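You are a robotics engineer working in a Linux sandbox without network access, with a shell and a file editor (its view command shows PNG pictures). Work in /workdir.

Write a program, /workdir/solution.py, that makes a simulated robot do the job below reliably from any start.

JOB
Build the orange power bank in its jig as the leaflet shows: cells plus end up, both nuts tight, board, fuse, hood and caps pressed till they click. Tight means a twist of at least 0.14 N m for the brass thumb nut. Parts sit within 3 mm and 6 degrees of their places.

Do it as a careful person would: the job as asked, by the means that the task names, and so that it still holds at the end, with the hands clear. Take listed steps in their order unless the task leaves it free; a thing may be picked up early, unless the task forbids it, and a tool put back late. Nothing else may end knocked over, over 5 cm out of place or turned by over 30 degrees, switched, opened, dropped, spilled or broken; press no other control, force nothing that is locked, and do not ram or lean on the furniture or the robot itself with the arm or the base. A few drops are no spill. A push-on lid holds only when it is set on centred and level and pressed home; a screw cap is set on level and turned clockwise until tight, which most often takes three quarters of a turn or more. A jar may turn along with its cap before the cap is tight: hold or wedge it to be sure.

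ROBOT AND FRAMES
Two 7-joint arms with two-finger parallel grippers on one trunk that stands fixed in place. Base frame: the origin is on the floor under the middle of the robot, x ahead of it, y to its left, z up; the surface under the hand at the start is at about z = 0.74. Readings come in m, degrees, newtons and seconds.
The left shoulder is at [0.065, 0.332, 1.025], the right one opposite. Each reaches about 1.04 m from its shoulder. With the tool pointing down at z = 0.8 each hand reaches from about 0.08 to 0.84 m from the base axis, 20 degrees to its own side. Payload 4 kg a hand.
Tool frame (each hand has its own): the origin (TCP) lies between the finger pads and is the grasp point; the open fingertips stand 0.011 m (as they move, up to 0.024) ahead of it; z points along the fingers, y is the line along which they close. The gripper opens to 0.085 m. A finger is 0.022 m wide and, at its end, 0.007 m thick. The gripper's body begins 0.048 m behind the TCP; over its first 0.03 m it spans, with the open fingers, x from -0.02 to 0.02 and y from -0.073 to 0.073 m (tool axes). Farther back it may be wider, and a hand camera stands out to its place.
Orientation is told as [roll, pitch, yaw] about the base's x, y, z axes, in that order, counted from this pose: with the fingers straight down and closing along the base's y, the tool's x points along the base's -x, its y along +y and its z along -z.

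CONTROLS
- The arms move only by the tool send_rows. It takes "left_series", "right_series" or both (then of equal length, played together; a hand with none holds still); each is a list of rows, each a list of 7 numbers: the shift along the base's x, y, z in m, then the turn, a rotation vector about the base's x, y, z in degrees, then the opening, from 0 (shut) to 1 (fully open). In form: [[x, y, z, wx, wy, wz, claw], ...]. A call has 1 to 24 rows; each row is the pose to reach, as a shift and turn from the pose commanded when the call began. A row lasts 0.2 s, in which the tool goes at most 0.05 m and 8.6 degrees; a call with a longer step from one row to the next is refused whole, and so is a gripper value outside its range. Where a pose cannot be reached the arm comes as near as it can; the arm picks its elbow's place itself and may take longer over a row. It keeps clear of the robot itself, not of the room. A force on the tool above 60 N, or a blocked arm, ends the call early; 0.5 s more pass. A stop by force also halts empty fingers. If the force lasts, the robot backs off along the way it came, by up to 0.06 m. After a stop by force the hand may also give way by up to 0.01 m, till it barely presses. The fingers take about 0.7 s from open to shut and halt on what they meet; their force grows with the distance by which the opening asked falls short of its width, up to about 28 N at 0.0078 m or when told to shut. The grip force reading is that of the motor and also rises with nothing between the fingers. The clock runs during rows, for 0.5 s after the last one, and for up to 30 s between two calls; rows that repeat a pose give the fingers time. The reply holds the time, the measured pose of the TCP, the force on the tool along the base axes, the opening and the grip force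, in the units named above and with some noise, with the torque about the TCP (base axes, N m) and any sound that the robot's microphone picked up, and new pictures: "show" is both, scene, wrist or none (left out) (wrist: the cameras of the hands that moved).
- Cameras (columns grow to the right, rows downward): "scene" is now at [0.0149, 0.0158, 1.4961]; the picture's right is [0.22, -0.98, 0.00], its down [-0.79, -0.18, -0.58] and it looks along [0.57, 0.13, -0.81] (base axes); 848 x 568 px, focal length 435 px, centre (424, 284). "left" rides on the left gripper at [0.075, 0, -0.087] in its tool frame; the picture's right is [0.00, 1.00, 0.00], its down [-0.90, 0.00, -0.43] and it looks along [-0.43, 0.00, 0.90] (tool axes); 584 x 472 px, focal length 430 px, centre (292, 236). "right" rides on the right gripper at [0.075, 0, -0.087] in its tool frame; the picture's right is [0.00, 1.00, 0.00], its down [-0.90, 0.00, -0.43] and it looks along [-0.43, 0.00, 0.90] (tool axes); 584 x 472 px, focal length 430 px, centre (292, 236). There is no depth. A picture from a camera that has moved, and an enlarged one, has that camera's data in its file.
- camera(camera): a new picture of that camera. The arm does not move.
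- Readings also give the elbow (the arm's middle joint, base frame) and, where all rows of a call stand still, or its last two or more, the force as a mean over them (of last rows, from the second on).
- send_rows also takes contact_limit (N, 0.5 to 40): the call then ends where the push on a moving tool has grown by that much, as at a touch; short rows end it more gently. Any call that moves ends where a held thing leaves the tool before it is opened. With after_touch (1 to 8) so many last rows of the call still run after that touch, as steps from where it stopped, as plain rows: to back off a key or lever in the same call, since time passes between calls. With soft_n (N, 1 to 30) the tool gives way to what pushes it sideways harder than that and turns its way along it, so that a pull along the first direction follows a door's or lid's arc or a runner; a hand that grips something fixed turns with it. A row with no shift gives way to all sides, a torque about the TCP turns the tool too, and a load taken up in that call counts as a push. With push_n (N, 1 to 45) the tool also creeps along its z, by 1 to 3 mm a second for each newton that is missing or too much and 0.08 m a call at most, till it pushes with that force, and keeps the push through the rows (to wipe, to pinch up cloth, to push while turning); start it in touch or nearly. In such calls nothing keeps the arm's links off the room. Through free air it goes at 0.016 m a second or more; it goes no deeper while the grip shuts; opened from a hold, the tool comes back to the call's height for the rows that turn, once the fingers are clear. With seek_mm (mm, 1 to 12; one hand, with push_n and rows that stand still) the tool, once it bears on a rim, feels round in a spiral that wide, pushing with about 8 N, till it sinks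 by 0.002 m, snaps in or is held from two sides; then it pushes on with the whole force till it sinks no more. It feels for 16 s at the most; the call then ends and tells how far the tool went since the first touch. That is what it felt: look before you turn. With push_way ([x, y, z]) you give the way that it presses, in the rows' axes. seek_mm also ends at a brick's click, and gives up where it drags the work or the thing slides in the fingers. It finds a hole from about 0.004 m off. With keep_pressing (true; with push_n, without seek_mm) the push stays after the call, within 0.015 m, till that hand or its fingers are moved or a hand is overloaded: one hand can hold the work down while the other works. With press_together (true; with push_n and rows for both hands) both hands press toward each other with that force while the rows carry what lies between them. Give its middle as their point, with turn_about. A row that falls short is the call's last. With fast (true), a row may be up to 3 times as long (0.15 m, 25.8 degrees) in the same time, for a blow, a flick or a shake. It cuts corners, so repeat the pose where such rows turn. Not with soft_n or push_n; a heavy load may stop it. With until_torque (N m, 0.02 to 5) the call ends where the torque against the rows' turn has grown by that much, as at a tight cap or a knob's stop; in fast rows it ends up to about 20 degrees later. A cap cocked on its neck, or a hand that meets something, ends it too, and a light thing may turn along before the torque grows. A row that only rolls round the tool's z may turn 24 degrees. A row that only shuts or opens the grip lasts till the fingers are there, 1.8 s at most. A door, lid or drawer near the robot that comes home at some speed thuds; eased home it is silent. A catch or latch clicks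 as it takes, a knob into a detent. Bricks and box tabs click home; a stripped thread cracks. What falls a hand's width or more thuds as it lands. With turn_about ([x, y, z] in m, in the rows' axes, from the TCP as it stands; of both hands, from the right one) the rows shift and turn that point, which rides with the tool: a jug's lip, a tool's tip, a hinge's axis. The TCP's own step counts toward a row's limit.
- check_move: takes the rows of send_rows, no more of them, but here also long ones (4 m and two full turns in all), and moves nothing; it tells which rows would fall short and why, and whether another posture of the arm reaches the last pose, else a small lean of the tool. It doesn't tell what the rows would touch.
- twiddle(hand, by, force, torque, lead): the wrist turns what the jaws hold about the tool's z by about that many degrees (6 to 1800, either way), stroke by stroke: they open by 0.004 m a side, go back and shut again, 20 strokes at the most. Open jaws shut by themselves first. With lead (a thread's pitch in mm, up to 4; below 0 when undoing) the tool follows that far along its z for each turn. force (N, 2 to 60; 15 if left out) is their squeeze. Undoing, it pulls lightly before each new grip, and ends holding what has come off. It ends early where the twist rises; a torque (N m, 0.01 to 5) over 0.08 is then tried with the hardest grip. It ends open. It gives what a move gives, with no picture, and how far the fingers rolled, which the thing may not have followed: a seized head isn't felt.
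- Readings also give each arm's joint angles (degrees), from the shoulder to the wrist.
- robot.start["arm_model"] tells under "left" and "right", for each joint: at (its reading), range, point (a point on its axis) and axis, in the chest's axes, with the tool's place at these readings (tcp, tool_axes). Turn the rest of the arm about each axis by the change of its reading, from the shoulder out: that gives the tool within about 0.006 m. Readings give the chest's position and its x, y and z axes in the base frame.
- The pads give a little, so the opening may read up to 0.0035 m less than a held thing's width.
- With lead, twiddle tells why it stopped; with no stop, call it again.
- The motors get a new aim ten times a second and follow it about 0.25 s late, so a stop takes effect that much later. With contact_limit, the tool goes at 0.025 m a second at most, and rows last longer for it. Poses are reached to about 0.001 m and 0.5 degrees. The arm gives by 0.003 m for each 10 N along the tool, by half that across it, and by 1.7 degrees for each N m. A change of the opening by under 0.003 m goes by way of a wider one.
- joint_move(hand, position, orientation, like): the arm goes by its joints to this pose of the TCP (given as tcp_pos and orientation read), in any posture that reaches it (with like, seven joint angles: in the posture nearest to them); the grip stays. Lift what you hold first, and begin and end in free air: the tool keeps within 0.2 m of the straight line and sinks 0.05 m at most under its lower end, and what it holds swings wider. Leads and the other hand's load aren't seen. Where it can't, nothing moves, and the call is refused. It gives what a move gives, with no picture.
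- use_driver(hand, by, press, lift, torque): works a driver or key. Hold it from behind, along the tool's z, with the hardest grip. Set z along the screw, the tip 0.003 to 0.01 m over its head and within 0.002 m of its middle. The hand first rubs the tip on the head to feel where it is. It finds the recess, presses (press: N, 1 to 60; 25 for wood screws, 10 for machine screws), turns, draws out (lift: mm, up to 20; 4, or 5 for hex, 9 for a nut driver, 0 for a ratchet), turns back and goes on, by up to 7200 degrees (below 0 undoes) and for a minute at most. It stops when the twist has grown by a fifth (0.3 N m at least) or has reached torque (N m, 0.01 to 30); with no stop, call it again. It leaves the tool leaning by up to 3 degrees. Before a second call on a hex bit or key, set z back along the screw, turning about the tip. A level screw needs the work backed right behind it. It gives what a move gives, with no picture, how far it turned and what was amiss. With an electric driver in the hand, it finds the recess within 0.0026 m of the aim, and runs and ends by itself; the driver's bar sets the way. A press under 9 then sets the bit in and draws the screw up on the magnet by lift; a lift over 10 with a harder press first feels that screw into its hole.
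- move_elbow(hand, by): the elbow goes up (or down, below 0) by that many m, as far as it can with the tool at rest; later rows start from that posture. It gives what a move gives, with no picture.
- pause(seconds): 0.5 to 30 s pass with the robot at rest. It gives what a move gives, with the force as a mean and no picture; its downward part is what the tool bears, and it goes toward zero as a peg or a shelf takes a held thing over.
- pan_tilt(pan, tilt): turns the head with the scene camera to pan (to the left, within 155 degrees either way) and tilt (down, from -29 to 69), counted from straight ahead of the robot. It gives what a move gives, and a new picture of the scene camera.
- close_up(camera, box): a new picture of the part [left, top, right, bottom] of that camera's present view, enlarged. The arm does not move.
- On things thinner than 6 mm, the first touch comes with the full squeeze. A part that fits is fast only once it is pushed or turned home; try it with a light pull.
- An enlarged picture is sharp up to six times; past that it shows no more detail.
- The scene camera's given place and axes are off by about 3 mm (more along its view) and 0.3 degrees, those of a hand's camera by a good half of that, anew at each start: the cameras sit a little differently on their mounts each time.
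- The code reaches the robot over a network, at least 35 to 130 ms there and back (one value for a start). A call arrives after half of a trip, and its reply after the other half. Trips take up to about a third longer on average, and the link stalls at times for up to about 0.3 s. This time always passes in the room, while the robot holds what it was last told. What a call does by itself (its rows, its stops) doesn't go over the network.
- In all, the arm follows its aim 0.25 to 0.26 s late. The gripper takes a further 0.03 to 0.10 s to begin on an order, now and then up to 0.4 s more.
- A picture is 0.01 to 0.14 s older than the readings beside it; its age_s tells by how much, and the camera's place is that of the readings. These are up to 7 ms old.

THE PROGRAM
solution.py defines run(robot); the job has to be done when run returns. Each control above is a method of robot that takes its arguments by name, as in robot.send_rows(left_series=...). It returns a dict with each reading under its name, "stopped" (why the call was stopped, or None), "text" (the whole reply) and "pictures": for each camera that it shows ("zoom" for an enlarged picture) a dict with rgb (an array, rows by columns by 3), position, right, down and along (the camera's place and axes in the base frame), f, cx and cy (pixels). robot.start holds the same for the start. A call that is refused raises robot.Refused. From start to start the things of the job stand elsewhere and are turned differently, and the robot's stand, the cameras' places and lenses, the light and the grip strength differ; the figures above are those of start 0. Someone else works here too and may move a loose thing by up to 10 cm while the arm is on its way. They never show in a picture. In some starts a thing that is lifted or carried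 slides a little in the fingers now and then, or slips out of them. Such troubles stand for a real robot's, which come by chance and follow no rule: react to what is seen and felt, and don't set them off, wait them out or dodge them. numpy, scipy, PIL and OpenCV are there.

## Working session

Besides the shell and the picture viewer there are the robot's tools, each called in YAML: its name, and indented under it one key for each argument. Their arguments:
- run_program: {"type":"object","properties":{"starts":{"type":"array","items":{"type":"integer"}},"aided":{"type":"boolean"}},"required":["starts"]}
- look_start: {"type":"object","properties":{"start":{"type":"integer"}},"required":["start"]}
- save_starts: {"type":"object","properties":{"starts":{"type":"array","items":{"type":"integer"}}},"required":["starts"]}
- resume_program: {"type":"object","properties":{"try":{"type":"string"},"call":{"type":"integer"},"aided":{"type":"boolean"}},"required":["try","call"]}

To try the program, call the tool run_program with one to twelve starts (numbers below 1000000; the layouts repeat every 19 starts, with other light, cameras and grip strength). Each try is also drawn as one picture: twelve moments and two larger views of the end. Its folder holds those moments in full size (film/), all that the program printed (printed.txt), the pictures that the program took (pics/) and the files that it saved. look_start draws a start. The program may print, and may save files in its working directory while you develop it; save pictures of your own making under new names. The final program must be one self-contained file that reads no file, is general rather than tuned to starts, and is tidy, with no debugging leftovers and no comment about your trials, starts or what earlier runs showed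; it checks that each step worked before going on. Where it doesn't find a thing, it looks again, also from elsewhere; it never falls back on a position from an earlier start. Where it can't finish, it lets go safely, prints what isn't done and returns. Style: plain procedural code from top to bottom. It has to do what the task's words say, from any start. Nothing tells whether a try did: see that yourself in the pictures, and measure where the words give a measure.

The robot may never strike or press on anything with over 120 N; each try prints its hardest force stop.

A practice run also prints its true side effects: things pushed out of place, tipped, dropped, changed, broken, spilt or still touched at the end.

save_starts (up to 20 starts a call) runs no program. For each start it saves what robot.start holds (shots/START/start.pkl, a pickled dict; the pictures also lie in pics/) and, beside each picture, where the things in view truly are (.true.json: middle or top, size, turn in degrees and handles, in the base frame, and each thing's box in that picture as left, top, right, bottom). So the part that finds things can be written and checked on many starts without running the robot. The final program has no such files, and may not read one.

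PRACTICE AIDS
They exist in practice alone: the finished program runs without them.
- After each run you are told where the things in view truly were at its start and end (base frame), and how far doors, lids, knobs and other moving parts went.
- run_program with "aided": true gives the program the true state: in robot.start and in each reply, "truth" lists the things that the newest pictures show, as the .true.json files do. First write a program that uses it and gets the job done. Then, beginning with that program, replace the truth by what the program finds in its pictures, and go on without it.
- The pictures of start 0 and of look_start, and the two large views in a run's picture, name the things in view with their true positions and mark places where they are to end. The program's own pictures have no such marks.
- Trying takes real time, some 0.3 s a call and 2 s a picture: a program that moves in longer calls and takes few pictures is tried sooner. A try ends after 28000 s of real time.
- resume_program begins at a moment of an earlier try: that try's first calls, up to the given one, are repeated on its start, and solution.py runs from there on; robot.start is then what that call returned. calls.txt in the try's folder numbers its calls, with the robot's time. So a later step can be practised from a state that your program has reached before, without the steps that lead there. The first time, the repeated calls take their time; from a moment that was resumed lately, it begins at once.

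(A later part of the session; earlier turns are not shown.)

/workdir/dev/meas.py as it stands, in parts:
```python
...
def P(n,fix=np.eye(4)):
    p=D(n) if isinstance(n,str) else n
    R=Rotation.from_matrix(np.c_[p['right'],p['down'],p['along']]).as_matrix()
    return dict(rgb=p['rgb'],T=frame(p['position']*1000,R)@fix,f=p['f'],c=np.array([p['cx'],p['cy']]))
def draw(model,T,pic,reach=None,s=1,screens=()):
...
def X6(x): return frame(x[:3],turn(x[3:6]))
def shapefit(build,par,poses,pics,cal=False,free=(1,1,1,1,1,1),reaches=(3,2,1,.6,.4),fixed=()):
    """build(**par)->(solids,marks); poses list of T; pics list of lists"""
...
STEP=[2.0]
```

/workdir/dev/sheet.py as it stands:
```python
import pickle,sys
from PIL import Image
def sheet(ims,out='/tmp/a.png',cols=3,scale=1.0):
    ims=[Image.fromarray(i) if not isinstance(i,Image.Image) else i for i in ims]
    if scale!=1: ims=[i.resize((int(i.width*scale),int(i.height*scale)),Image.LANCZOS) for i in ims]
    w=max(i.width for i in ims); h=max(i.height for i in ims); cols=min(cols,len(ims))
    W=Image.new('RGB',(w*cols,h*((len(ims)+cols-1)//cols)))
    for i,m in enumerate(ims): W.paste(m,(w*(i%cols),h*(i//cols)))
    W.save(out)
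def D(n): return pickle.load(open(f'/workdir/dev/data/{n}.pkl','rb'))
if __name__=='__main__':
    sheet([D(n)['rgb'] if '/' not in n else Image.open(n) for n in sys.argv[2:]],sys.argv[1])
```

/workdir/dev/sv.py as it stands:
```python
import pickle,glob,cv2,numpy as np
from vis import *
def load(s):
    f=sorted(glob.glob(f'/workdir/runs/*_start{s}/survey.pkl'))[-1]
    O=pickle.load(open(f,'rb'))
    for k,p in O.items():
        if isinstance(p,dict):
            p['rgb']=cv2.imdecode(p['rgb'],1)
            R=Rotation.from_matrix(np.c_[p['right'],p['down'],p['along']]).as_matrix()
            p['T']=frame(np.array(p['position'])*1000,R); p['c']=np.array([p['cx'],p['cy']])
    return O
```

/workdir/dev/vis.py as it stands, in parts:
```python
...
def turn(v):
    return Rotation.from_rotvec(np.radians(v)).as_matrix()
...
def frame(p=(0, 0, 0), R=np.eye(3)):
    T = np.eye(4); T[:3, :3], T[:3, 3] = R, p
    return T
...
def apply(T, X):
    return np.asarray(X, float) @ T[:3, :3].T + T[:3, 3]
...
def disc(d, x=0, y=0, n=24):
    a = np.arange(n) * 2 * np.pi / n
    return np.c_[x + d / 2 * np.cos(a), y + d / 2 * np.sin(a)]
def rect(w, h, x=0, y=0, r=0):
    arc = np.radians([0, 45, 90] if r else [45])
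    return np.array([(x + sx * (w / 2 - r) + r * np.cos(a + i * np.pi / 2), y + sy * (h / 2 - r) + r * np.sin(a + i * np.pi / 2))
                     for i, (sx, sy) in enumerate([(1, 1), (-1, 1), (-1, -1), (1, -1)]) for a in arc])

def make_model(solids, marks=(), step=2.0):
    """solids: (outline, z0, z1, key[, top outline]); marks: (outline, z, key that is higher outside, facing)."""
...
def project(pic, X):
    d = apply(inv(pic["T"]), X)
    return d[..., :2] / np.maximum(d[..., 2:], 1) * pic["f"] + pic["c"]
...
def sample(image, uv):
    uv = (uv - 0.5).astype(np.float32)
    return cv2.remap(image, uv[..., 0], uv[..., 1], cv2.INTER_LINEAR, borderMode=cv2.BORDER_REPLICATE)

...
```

run_program:
  starts: [31,32,33,34,35,36,37]
  aided: true

```text
start 31: the program ran to its end; ended at 176 s after 102 calls; force stops 0; side effects: none; picture: runs/025_start31/film.png
truly, at the start (base frame, m): teal cell middle [0.686, 0.39, 0.775], turned -130.0 degrees; teal cell middle [0.686, 0.35, 0.775], turned -93.0 degrees; teal cell middle [0.686, 0.31, 0.775], turned -56.0 degrees; teal cell middle [0.686, 0.27, 0.775], turned -19.0 degrees; teal cell middle [0.536, 0.45, 0.772], turned 51.0 degrees; teal cell middle [0.644, 0.35, 0.775], turned 55.0 degrees; teal cell middle [0.644, 0.31, 0.775], turned 92.0 degrees; teal cell middle [0.644, 0.27, 0.775], turned 129.0 degrees; white cell spacer middle [0.407, -0.021, 0.746], turned -99.0 degrees; red contact plate middle [0.379, 0.194, 0.748], turned 31.0 degrees; brass thumb nut middle [0.652, 0.183, 0.745], turned -53.0 degrees; brass thumb nut middle [0.735, -0.011, 0.745], turned 157.0 degrees; blue control board middle [0.574, 0.35, 0.757], turned -84.0 degrees; yellow fuse middle [0.486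, -0.072, 0.743], turned 33.0 degrees; orange hood middle [0.685, 0.102, 0.771], turned -15.0 degrees; blue button cap middle [0.53, -0.126, 0.746], turned -44.0 degrees
truly, at the end (base frame, m): teal cell middle [0.686, 0.39, 0.775], turned -130.0 degrees; teal cell middle [0.686, 0.35, 0.775], turned -93.0 degrees; teal cell middle [0.686, 0.31, 0.775], turned -56.0 degrees; teal cell middle [0.686, 0.27, 0.775], turned -19.0 degrees; teal cell middle [0.536, 0.45, 0.772], turned 51.0 degrees; teal cell middle [0.644, 0.35, 0.775], turned 55.0 degrees; teal cell middle [0.644, 0.31, 0.775], turned 92.0 degrees; teal cell middle [0.644, 0.27, 0.775], turned 129.0 degrees; white cell spacer middle [0.407, -0.021, 0.746], turned -99.0 degrees; red contact plate middle [0.379, 0.194, 0.748], turned 31.0 degrees; brass thumb nut middle [0.652, 0.183, 0.745], turned -53.0 degrees; brass thumb nut middle [0.735, -0.011, 0.745], turned 157.0 degrees; blue control board middle [0.574, 0.35, 0.757], turned -84.0 degrees; yellow fuse middle [0.486, -0.072, 0.743], turned 33.0 degrees; orange hood middle [0.685, 0.102, 0.771], turned -15.0 degrees; blue button cap middle [0.53, -0.126, 0.746], turned -44.0 degrees
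parked 19.9 [9.8, -11.3, 1.5, 121.3, 0.4, 70.0, 1.4] [-20.4, -4.8, 0.2, 116.2, 0.2, 68.8, 0.8]
offset 0.0 0.0
cal 0 True
cal 1 True
cal 2 True
cal 3 True
swept 68.3 16
done 175.7 /workdir/runs/025_start31 190.32829928398132

start 32: the program ran to its end; ended at 185 s after 108 calls; force stops 0; side effects: none; picture: runs/025_start32/film.png
truly, at the start (base frame, m): teal cell middle [0.686, 0.39, 0.775], turned -130.0 degrees; teal cell middle [0.686, 0.35, 0.775], turned -93.0 degrees; teal cell middle [0.686, 0.31, 0.775], turned -56.0 degrees; teal cell middle [0.686, 0.27, 0.775], turned -19.0 degrees; teal cell middle [0.644, 0.39, 0.775], turned 18.0 degrees; teal cell middle [0.644, 0.35, 0.775], turned 55.0 degrees; teal cell middle [0.644, 0.31, 0.775], turned 92.0 degrees; teal cell middle [0.644, 0.27, 0.775], turned 129.0 degrees; white cell spacer middle [0.505, -0.045, 0.746], turned -76.0 degrees; red contact plate middle [0.388, 0.199, 0.748], turned 77.0 degrees; brass thumb nut middle [0.741, 0.254, 0.745], turned 168.0 degrees; brass thumb nut middle [0.632, 0.229, 0.745], turned -113.0 degrees; blue control board middle [0.582, 0.389, 0.755], turned -94.0 degrees; yellow fuse middle [0.509, -0.007, 0.751], turned -7.0 degrees; orange hood middle [0.685, 0.094, 0.771], turned -12.0 degrees; blue button cap middle [0.654, 0.189, 0.746], turned 75.0 degrees
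truly, at the end (base frame, m): teal cell middle [0.686, 0.39, 0.775], turned -130.0 degrees; teal cell middle [0.686, 0.35, 0.775], turned -93.0 degrees; teal cell middle [0.686, 0.31, 0.775], turned -56.0 degrees; teal cell middle [0.686, 0.27, 0.775], turned -19.0 degrees; teal cell middle [0.644, 0.39, 0.775], turned 18.0 degrees; teal cell middle [0.644, 0.35, 0.775], turned 55.0 degrees; teal cell middle [0.644, 0.31, 0.775], turned 92.0 degrees; teal cell middle [0.644, 0.27, 0.775], turned 129.0 degrees; white cell spacer middle [0.505, -0.045, 0.746], turned -76.0 degrees; red contact plate middle [0.388, 0.199, 0.748], turned 77.0 degrees; brass thumb nut middle [0.741, 0.254, 0.745], turned 168.0 degrees; brass thumb nut middle [0.632, 0.229, 0.745], turned -113.0 degrees; blue control board middle [0.582, 0.389, 0.755], turned -94.0 degrees; yellow fuse middle [0.509, -0.007, 0.751], turned -7.0 degrees; orange hood middle [0.685, 0.094, 0.771], turned -12.0 degrees; blue button cap middle [0.654, 0.189, 0.746], turned 75.0 degrees
parked 20.1 [10.0, -11.5, 1.9, 121.5, 0.3, 70.0, 1.8] [-20.2, -5.1, 0.9, 116.4, -0.2, 68.6, 1.4]
offset 0.0 0.0
cal 0 True
cal 1 True
cal 2 True
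cal 3 True
swept 69.8 17
done 185.3 /workdir/runs/025_start32 197.46284341812134

start 33: the program ran to its end; ended at 187 s after 110 calls; force stops 0; side effects: none; picture: runs/025_start33/film.png
truly, at the start (base frame, m): teal cell middle [0.736, 0.39, 0.775], turned -130.0 degrees; teal cell middle [0.736, 0.35, 0.775], turned -93.0 degrees; teal cell middle [0.736, 0.31, 0.775], turned -56.0 degrees; teal cell middle [0.736, 0.27, 0.775], turned -19.0 degrees; teal cell middle [0.671, 0.412, 0.772], turned -46.0 degrees; teal cell middle [0.694, 0.35, 0.775], turned 55.0 degrees; teal cell middle [0.694, 0.31, 0.775], turned 92.0 degrees; teal cell middle [0.694, 0.27, 0.775], turned 129.0 degrees; white cell spacer middle [0.463, -0.041, 0.746], turned -90.0 degrees; red contact plate middle [0.416, 0.316, 0.748], turned 11.0 degrees; brass thumb nut middle [0.769, 0.163, 0.745], turned 37.0 degrees; brass thumb nut middle [0.595, 0.006, 0.745], turned 168.0 degrees; blue control board middle [0.6, 0.396, 0.754], turned -90.0 degrees; yellow fuse middle [0.589, -0.14, 0.743], turned 117.0 degrees; orange hood middle [0.743, -0.058, 0.771], turned 133.0 degrees; black dust cap middle [0.474, -0.079, 0.753], turned 164.0 degrees
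truly, at the end (base frame, m): teal cell middle [0.736, 0.39, 0.775], turned -130.0 degrees; teal cell middle [0.736, 0.35, 0.775], turned -93.0 degrees; teal cell middle [0.736, 0.31, 0.775], turned -56.0 degrees; teal cell middle [0.736, 0.27, 0.775], turned -19.0 degrees; teal cell middle [0.671, 0.412, 0.772], turned -46.0 degrees; teal cell middle [0.694, 0.35, 0.775], turned 55.0 degrees; teal cell middle [0.694, 0.31, 0.775], turned 92.0 degrees; teal cell middle [0.694, 0.27, 0.775], turned 129.0 degrees; white cell spacer middle [0.463, -0.041, 0.746], turned -90.0 degrees; red contact plate middle [0.416, 0.316, 0.748], turned 11.0 degrees; brass thumb nut middle [0.769, 0.163, 0.745], turned 37.0 degrees; brass thumb nut middle [0.595, 0.006, 0.745], turned 168.0 degrees; blue control board middle [0.6, 0.396, 0.754], turned -90.0 degrees; yellow fuse middle [0.589, -0.14, 0.743], turned 117.0 degrees; orange hood middle [0.743, -0.058, 0.771], turned 133.0 degrees; blue button cap middle [0.704, 0.198, 0.746], turned -119.0 degrees
parked 19.0 [8.4, -11.2, 0.6, 121.2, 0.1, 70.2, 1.9] [-18.9, -5.2, 2.0, 116.4, 0.0, 68.6, 1.0]
offset 50.0 0.0
cal 0 True
cal 1 True
cal 2 True
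cal 3 True
swept 67.6 17
done 187.0 /workdir/runs/025_start33 198.74562096595764

start 34: the program ran to its end; ended at 172 s after 98 calls; force stops 0; side effects: none; picture: runs/025_start34/film.png
truly, at the start (base frame, m): teal cell middle [0.686, 0.39, 0.775], turned -130.0 degrees; teal cell middle [0.686, 0.35, 0.775], turned -93.0 degrees; teal cell middle [0.686, 0.31, 0.775], turned -56.0 degrees; teal cell middle [0.686, 0.27, 0.775], turned -19.0 degrees; teal cell middle [0.644, 0.39, 0.775], turned 18.0 degrees; teal cell middle [0.644, 0.35, 0.775], turned 55.0 degrees; teal cell middle [0.644, 0.31, 0.775], turned 92.0 degrees; teal cell middle [0.644, 0.27, 0.775], turned 129.0 degrees; white cell spacer middle [0.426, 0.064, 0.746], turned -99.0 degrees; red contact plate middle [0.309, 0.194, 0.748], turned -91.0 degrees; brass thumb nut middle [0.661, 0.107, 0.745], turned -155.0 degrees; brass thumb nut middle [0.727, 0.054, 0.745], turned -6.0 degrees; blue control board middle [0.573, 0.378, 0.756], turned -74.0 degrees; yellow fuse middle [0.631, 0.176, 0.743], turned -143.0 degrees; orange hood middle [0.669, -0.087, 0.771], turned 85.0 degrees; blue button cap middle [0.515, 0.021, 0.746], turned 125.0 degrees
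truly, at the end (base frame, m): teal cell middle [0.686, 0.39, 0.775], turned -130.0 degrees; teal cell middle [0.686, 0.35, 0.775], turned -93.0 degrees; teal cell middle [0.686, 0.31, 0.775], turned -56.0 degrees; teal cell middle [0.686, 0.27, 0.775], turned -19.0 degrees; teal cell middle [0.644, 0.39, 0.775], turned 18.0 degrees; teal cell middle [0.644, 0.35, 0.775], turned 55.0 degrees; teal cell middle [0.644, 0.31, 0.775], turned 92.0 degrees; teal cell middle [0.644, 0.27, 0.775], turned 129.0 degrees; white cell spacer middle [0.426, 0.064, 0.746], turned -99.0 degrees; red contact plate middle [0.309, 0.194, 0.748], turned -91.0 degrees; brass thumb nut middle [0.661, 0.107, 0.745], turned -155.0 degrees; brass thumb nut middle [0.727, 0.054, 0.745], turned -6.0 degrees; blue control board middle [0.573, 0.378, 0.756], turned -74.0 degrees; yellow fuse middle [0.631, 0.176, 0.743], turned -143.0 degrees; orange hood middle [0.669, -0.087, 0.771], turned 85.0 degrees; blue button cap middle [0.515, 0.021, 0.746], turned 125.0 degrees
parked 19.4 [7.9, -11.5, 0.1, 121.5, -0.1, 70.0, 2.3] [-19.2, -5.0, 1.5, 116.4, 0.2, 68.6, 0.7]
offset 0.0 0.0
cal 0 True
cal 1 True
cal 2 True
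cal 3 True
swept 70.0 16
done 171.8 /workdir/runs/025_start34 185.0739140510559

start 35: the program ran to its end; ended at 175 s after 96 calls; force stops 0; side effects: none; picture: runs/025_start35/film.png
truly, at the start (base frame, m): teal cell middle [0.736, 0.44, 0.775], turned -130.0 degrees; teal cell middle [0.736, 0.4, 0.775], turned -93.0 degrees; teal cell middle [0.736, 0.36, 0.775], turned -56.0 degrees; teal cell middle [0.736, 0.32, 0.775], turned -19.0 degrees; teal cell middle [0.694, 0.44, 0.775], turned 18.0 degrees; teal cell middle [0.694, 0.4, 0.775], turned 55.0 degrees; teal cell middle [0.694, 0.36, 0.775], turned 92.0 degrees; teal cell middle [0.694, 0.32, 0.775], turned 129.0 degrees; white cell spacer middle [0.429, 0.117, 0.746], turned -96.0 degrees; red contact plate middle [0.512, 0.375, 0.754], turned 138.0 degrees; brass thumb nut middle [0.694, 0.222, 0.745], turned 25.0 degrees; brass thumb nut middle [0.766, 0.147, 0.745], turned -63.0 degrees; blue control board middle [0.622, 0.372, 0.757], turned -90.0 degrees; orange hood middle [0.705, 0.037, 0.771], turned 103.0 degrees; blue button cap middle [0.487, 0.048, 0.746], turned -165.0 degrees; black dust cap middle [0.461, -0.012, 0.746], turned -65.0 degrees
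truly, at the end (base frame, m): teal cell middle [0.736, 0.44, 0.775], turned -130.0 degrees; teal cell middle [0.736, 0.4, 0.775], turned -93.0 degrees; teal cell middle [0.736, 0.36, 0.775], turned -56.0 degrees; teal cell middle [0.736, 0.32, 0.775], turned -19.0 degrees; teal cell middle [0.694, 0.44, 0.775], turned 18.0 degrees; teal cell middle [0.694, 0.4, 0.775], turned 55.0 degrees; teal cell middle [0.694, 0.36, 0.775], turned 92.0 degrees; teal cell middle [0.694, 0.32, 0.775], turned 129.0 degrees; white cell spacer middle [0.429, 0.117, 0.746], turned -96.0 degrees; red contact plate middle [0.512, 0.375, 0.754], turned 138.0 degrees; brass thumb nut middle [0.694, 0.222, 0.745], turned 25.0 degrees; brass thumb nut middle [0.766, 0.147, 0.745], turned -63.0 degrees; blue control board middle [0.622, 0.372, 0.757], turned -90.0 degrees; yellow fuse middle [0.67, 0.279, 0.743], turned -5.0 degrees; orange hood middle [0.705, 0.037, 0.771], turned 103.0 degrees; blue button cap middle [0.487, 0.048, 0.746], turned -165.0 degrees
parked 19.7 [8.0, -11.3, 0.1, 121.4, 0.1, 70.0, 2.0] [-22.2, -5.2, -1.3, 116.5, -0.1, 68.4, 1.0]
offset 50.0 50.0
cal 0 True
cal 1 True
cal 2 True
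cal 3 True
swept 70.2 16
done 175.3 /workdir/runs/025_start35 180.02444863319397

start 36: the program ran to its end; ended at 171 s after 100 calls; force stops 0; side effects: none; picture: runs/025_start36/film.png
truly, at the start (base frame, m): teal cell middle [0.686, 0.39, 0.775], turned -130.0 degrees; teal cell middle [0.686, 0.35, 0.775], turned -93.0 degrees; teal cell middle [0.686, 0.31, 0.775], turned -56.0 degrees; teal cell middle [0.686, 0.27, 0.775], turned -19.0 degrees; teal cell middle [0.644, 0.39, 0.775], turned 18.0 degrees; teal cell middle [0.644, 0.35, 0.775], turned 55.0 degrees; teal cell middle [0.644, 0.31, 0.775], turned 92.0 degrees; teal cell middle [0.644, 0.27, 0.775], turned 129.0 degrees; white cell spacer middle [0.39, 0.083, 0.746], turned -65.0 degrees; red contact plate middle [0.377, 0.338, 0.748], turned -149.0 degrees; brass thumb nut middle [0.634, 0.106, 0.745], turned -150.0 degrees; brass thumb nut middle [0.691, 0.174, 0.745], turned 112.0 degrees; blue control board middle [0.559, 0.392, 0.755], turned -96.0 degrees; yellow fuse middle [0.493, 0.025, 0.743], turned 166.0 degrees; orange hood middle [0.648, -0.083, 0.771], turned -92.0 degrees; blue button cap middle [0.54, 0.04, 0.746], turned -171.0 degrees
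truly, at the end (base frame, m): teal cell middle [0.686, 0.39, 0.775], turned -130.0 degrees; teal cell middle [0.686, 0.35, 0.775], turned -93.0 degrees; teal cell middle [0.686, 0.31, 0.775], turned -56.0 degrees; teal cell middle [0.686, 0.27, 0.775], turned -19.0 degrees; teal cell middle [0.644, 0.39, 0.775], turned 18.0 degrees; teal cell middle [0.644, 0.35, 0.775], turned 55.0 degrees; teal cell middle [0.644, 0.31, 0.775], turned 92.0 degrees; teal cell middle [0.644, 0.27, 0.775], turned 129.0 degrees; white cell spacer middle [0.39, 0.083, 0.746], turned -65.0 degrees; red contact plate middle [0.377, 0.338, 0.748], turned -149.0 degrees; brass thumb nut middle [0.634, 0.106, 0.745], turned -150.0 degrees; brass thumb nut middle [0.691, 0.174, 0.745], turned 112.0 degrees; blue control board middle [0.559, 0.392, 0.755], turned -96.0 degrees; yellow fuse middle [0.493, 0.025, 0.743], turned 166.0 degrees; orange hood middle [0.648, -0.083, 0.771], turned -92.0 degrees; blue button cap middle [0.54, 0.04, 0.746], turned -171.0 degrees
parked 16.3 [6.4, -11.6, -0.9, 121.6, -0.3, 69.8, 2.7] [-18.1, -5.0, 2.8, 116.3, 0.0, 68.7, 1.1]
offset 0.0 0.0
cal 0 True
cal 1 True
cal 2 True
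cal 3 True
swept 64.7 16
done 171.2 /workdir/runs/025_start36 189.87140941619873

start 37: the program ran to its end; ended at 179 s after 102 calls; force stops 0; side effects: none; picture: runs/025_start37/film.png
truly, at the start (base frame, m): teal cell middle [0.686, 0.39, 0.775], turned -130.0 degrees; teal cell middle [0.686, 0.35, 0.775], turned -93.0 degrees; teal cell middle [0.686, 0.31, 0.775], turned -56.0 degrees; teal cell middle [0.686, 0.27, 0.775], turned -19.0 degrees; teal cell middle [0.644, 0.39, 0.775], turned 18.0 degrees; teal cell middle [0.644, 0.35, 0.775], turned 55.0 degrees; teal cell middle [0.644, 0.31, 0.775], turned 92.0 degrees; teal cell middle [0.644, 0.27, 0.775], turned 129.0 degrees; white cell spacer middle [0.441, 0.033, 0.746], turned -71.0 degrees; red contact plate middle [0.33, 0.289, 0.748], turned 113.0 degrees; brass thumb nut middle [0.664, 0.106, 0.745], turned -106.0 degrees; brass thumb nut middle [0.628, 0.215, 0.745], turned 116.0 degrees; blue control board middle [0.57, 0.364, 0.757], turned -86.0 degrees; yellow fuse middle [0.333, -0.026, 0.743], turned 124.0 degrees; orange hood middle [0.673, -0.051, 0.771], turned 140.0 degrees; blue button cap middle [0.545, -0.128, 0.746], turned 79.0 degrees
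truly, at the end (base frame, m): teal cell middle [0.686, 0.39, 0.775], turned -130.0 degrees; teal cell middle [0.686, 0.35, 0.775], turned -93.0 degrees; teal cell middle [0.686, 0.31, 0.775], turned -56.0 degrees; teal cell middle [0.686, 0.27, 0.775], turned -19.0 degrees; teal cell middle [0.644, 0.39, 0.775], turned 18.0 degrees; teal cell middle [0.644, 0.35, 0.775], turned 55.0 degrees; teal cell middle [0.644, 0.31, 0.775], turned 92.0 degrees; teal cell middle [0.644, 0.27, 0.775], turned 129.0 degrees; white cell spacer middle [0.441, 0.033, 0.746], turned -71.0 degrees; red contact plate middle [0.33, 0.289, 0.748], turned 113.0 degrees; brass thumb nut middle [0.664, 0.106, 0.745], turned -106.0 degrees; brass thumb nut middle [0.628, 0.215, 0.745], turned 116.0 degrees; blue control board middle [0.57, 0.364, 0.757], turned -86.0 degrees; yellow fuse middle [0.333, -0.026, 0.743], turned 124.0 degrees; orange hood middle [0.673, -0.051, 0.771], turned 140.0 degrees; blue button cap middle [0.545, -0.128, 0.746], turned 79.0 degrees
parked 19.1 [8.4, -11.2, 0.5, 121.3, 0.1, 70.1, 1.8] [-20.3, -5.0, 0.7, 116.4, -0.1, 68.7, 1.1]
offset 0.0 0.0
cal 0 True
cal 1 True
cal 2 True
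cal 3 True
swept 67.4 16
done 178.7 /workdir/runs/025_start37 194.2743480205536
```

```bash
cd /workdir/dev; python -c "
from sv import *
from sheet import sheet
ims=[]
for s in range(19,38):
    O=load(s); p=O['scene_zoom']; J=O['jig']
    x,y=np.meshgrid(np.arange(-350,370,1.5),np.arange(250,-290,-1.5)); X=apply(J,np.stack([x,y,0*x+5],-1))
    im=sample(p['rgb'],project(p,X)).copy(); cv2.putText(im,str(s),(5,20),0,.7,(255,0,255),2); ims.append(im)
sheet(ims[:12],'/tmp/a.png',4); sheet(ims[12:],'/tmp/b.png',4)
"
```

```text
(no output)
```

View /tmp/a.png

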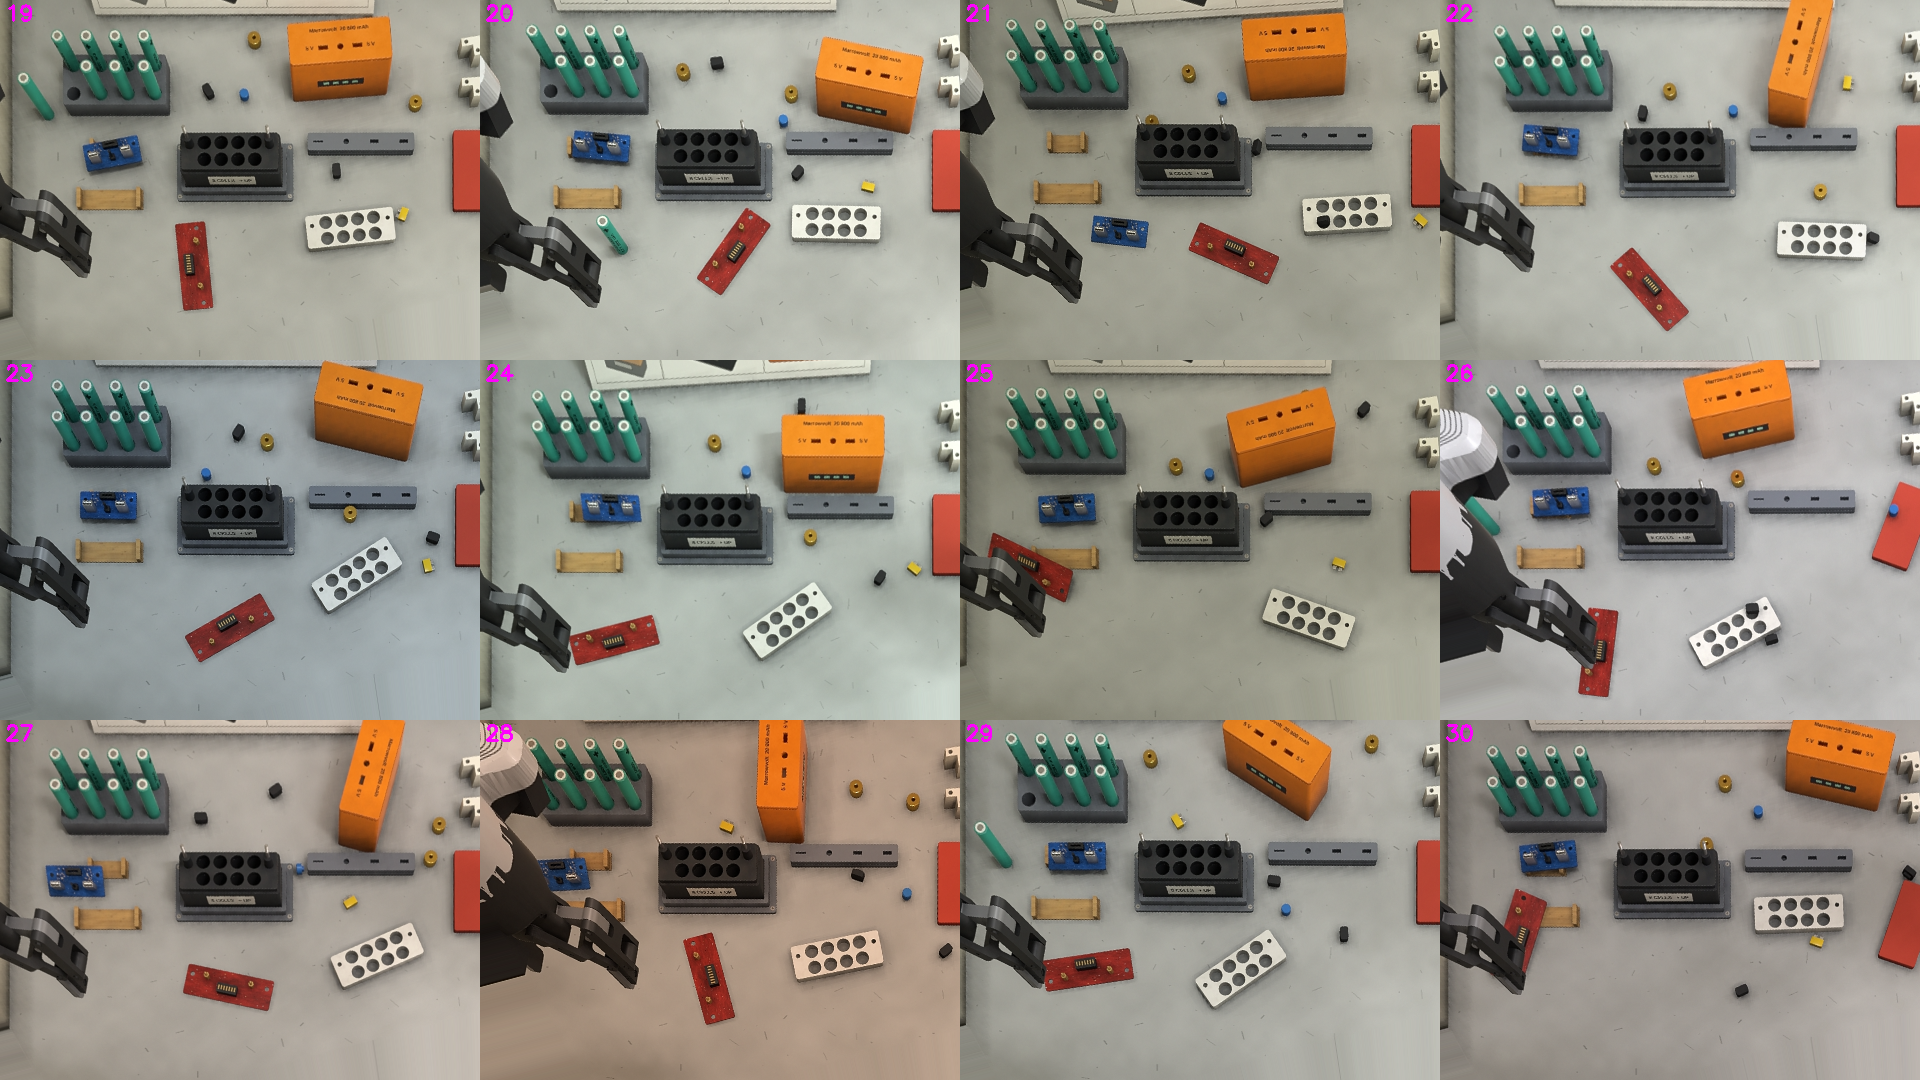

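View /tmp/b.png

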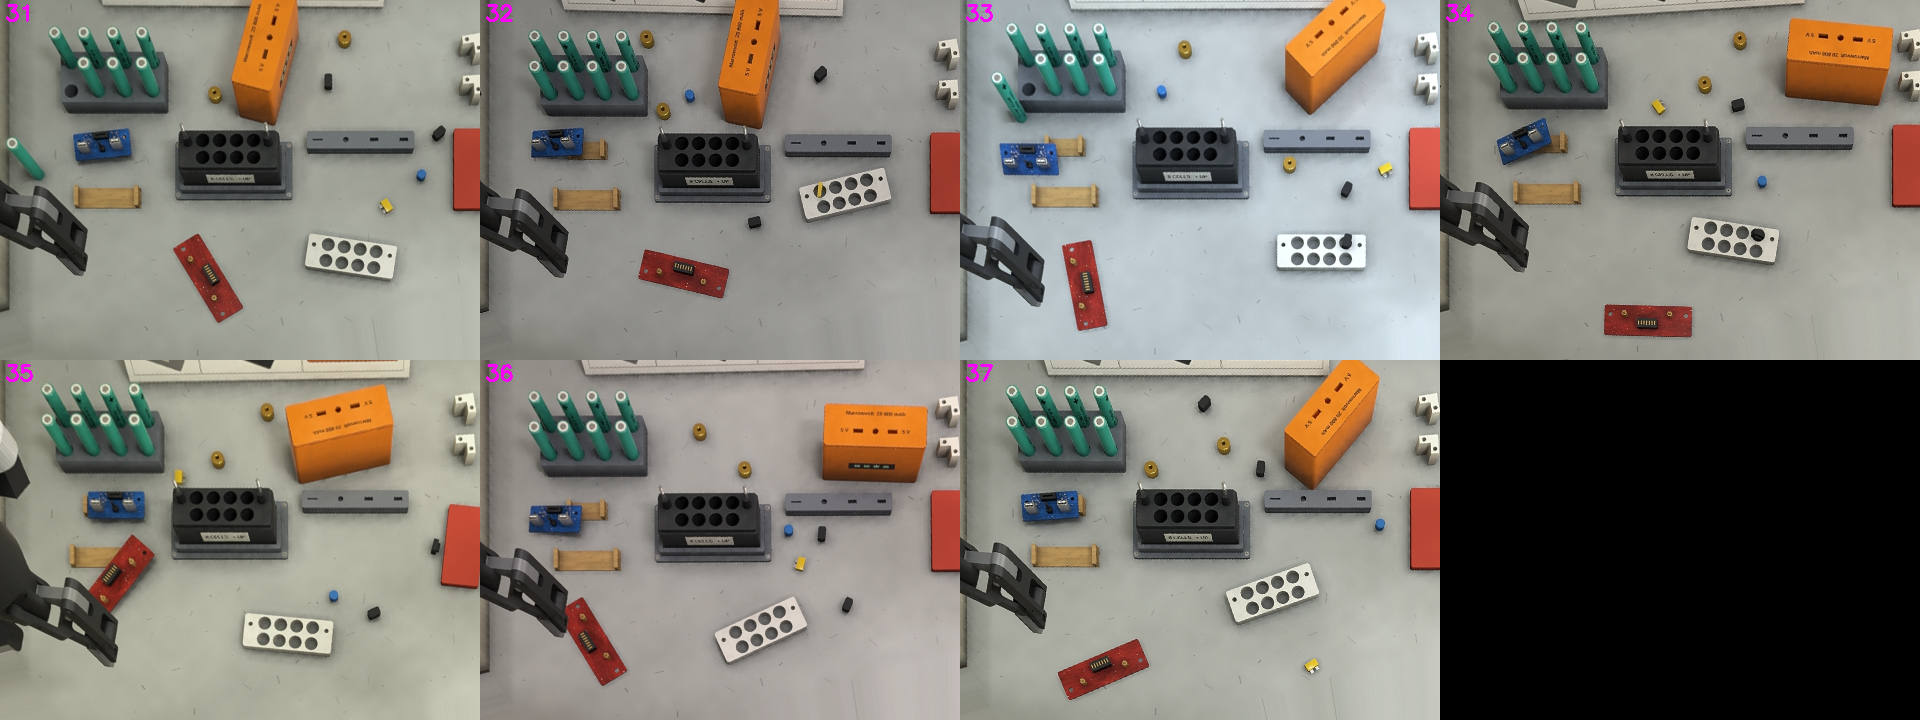

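```bash
cd /workdir/dev; python -c "
from sv import *
from sheet import sheet
ims=[]
for s,names in ((21,'nut'),(23,'nut'),(26,'blue b'),(27,'blue b'),(32,'fuse'),(35,'fuse'),(33,'black'),(25,'black'),(20,'blue b'),(30,'nut'),(26,'fuse')):
    O=load(s)
    for k,t in enumerate(O['things']):
        if names in t['name']:
            for j in (0,1):
                im=O[f'part{k}_{j}']['rgb'].copy(); cv2.putText(im,str(s),(5,40),0,1.4,(255,0,255),3); ims.append(im)
sheet(ims,'/tmp/a.png',7,.45)
"
```

```text
(no output)
```

View /tmp/a.png

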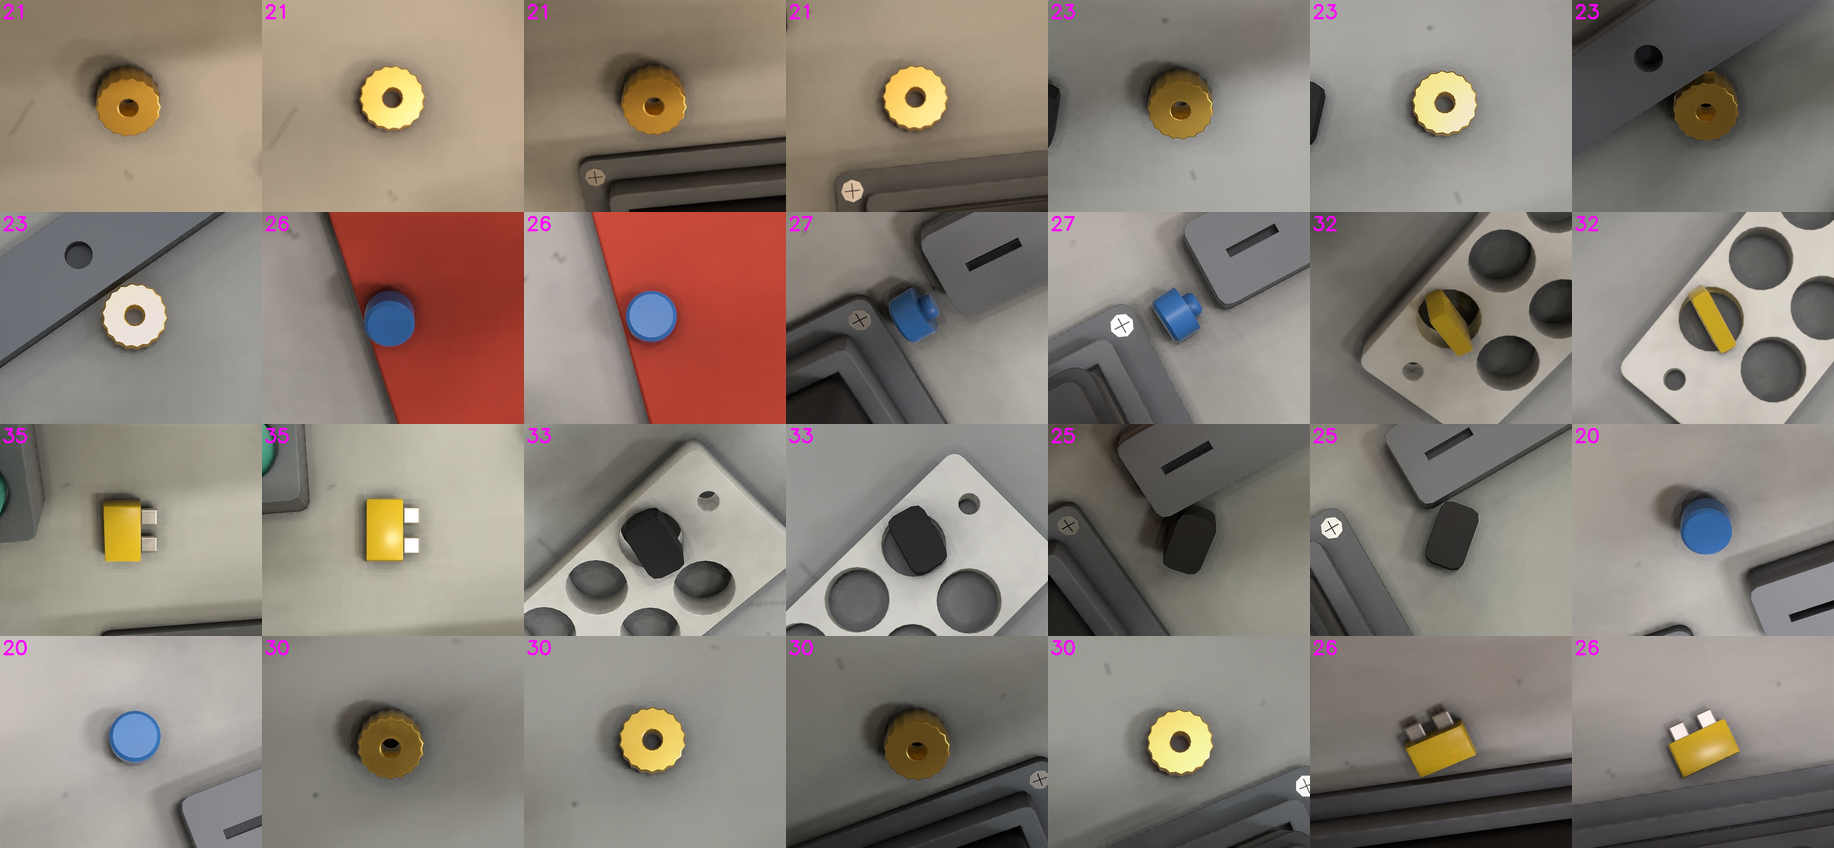

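```bash
cd /workdir/dev; cat > m6.py <<'E'
from meas import *
from sv import load
C=X6(np.array([-0.4,1.4,2.2,0,-0.15,0.3]))
pics=[P(f'jig{i}',C) for i in range(7)]+[P(f'cal{i}',C) for i in range(6)]
T=frame([540.4,155.2,740],turn([0,0,-90.03]))
m=make_model([(rect(180,88,r=4),0,3,'dark'),(rect(160,74,r=3),0,15,'dark'),(rect(144,58,r=5),0,42,'dark'),(rect(139,53,r=3),0,48,'dark')])
O=load(27); k=[k for k,t in enumerate(O['things']) if 'blue b' in t['name']][0]
sheet([draw(m,T,p) for p in pics[1:7]],scale=.9)
E
python m6.py
```

```text
(no output)
```

View /tmp/a.png

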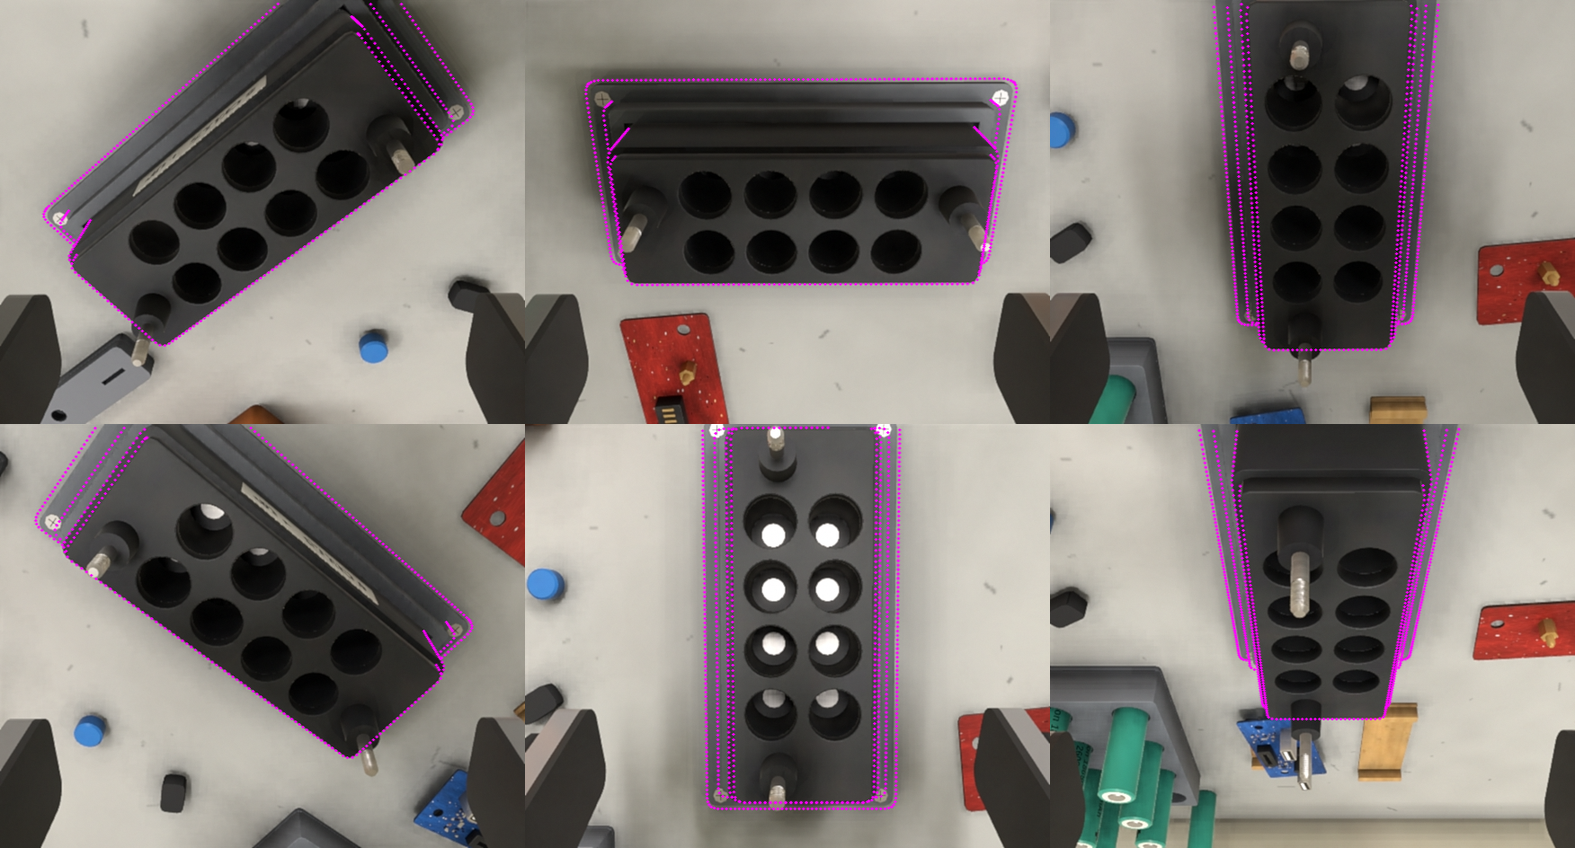

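```bash
cd /workdir/dev; cat > m6.py <<'E'
from meas import *
C=X6(np.array([-0.4,1.4,2.2,0,-0.15,0.3]))
pics=[P(f'jig{i}',C) for i in range(7)]+[P(f'cal{i}',C) for i in range(6)]
T=frame([540.4,155.2,740],turn([0,0,-90.03]))
def b(h1,sx,sy,sd,L,W,h2): return [(rect(144,58,r=5),0,42,None),(rect(139,53,r=3),0,48,None)],[(disc(sd,i*sx,j*sy),h1,'dark') for i in(-1,1) for j in(-1,1)]+[(rect(L,W,r=2),h2,'dark')]
STEP[0]=1.5
for h in (10,15,20):
  m,(T2,),_=shapefit(b,dict(h1=4,sx=83.5,sy=37.5,sd=8,L=161,W=75,h2=h),[T],[pics],free=(0,)*6)
ims=[draw(m,T,p,.5) for p in (pics[2],pics[8],pics[10])]
for im in ims: im[:]=(255*(im/255)**.6).astype(np.uint8)
sheet(ims)
E
python m6.py
```

```text
{'h1': 5.02, 'sx': 82.84, 'sy': 36.96, 'sd': 6.57, 'L': 157.31, 'W': 70.36, 'h2': 12.72} med 0.051
 pose [540.4 155.2 740. ] [  0.     0.   -90.03]
{'h1': 5.02, 'sx': 82.84, 'sy': 36.96, 'sd': 6.57, 'L': 157.31, 'W': 70.34, 'h2': 12.73} med 0.043
 pose [540.4 155.2 740. ] [  0.     0.   -90.03]
{'h1': 5.02, 'sx': 82.84, 'sy': 36.96, 'sd': 6.57, 'L': 157.31, 'W': 70.34, 'h2': 12.73} med 0.042
 pose [540.4 155.2 740. ] [  0.     0.   -90.03]
```

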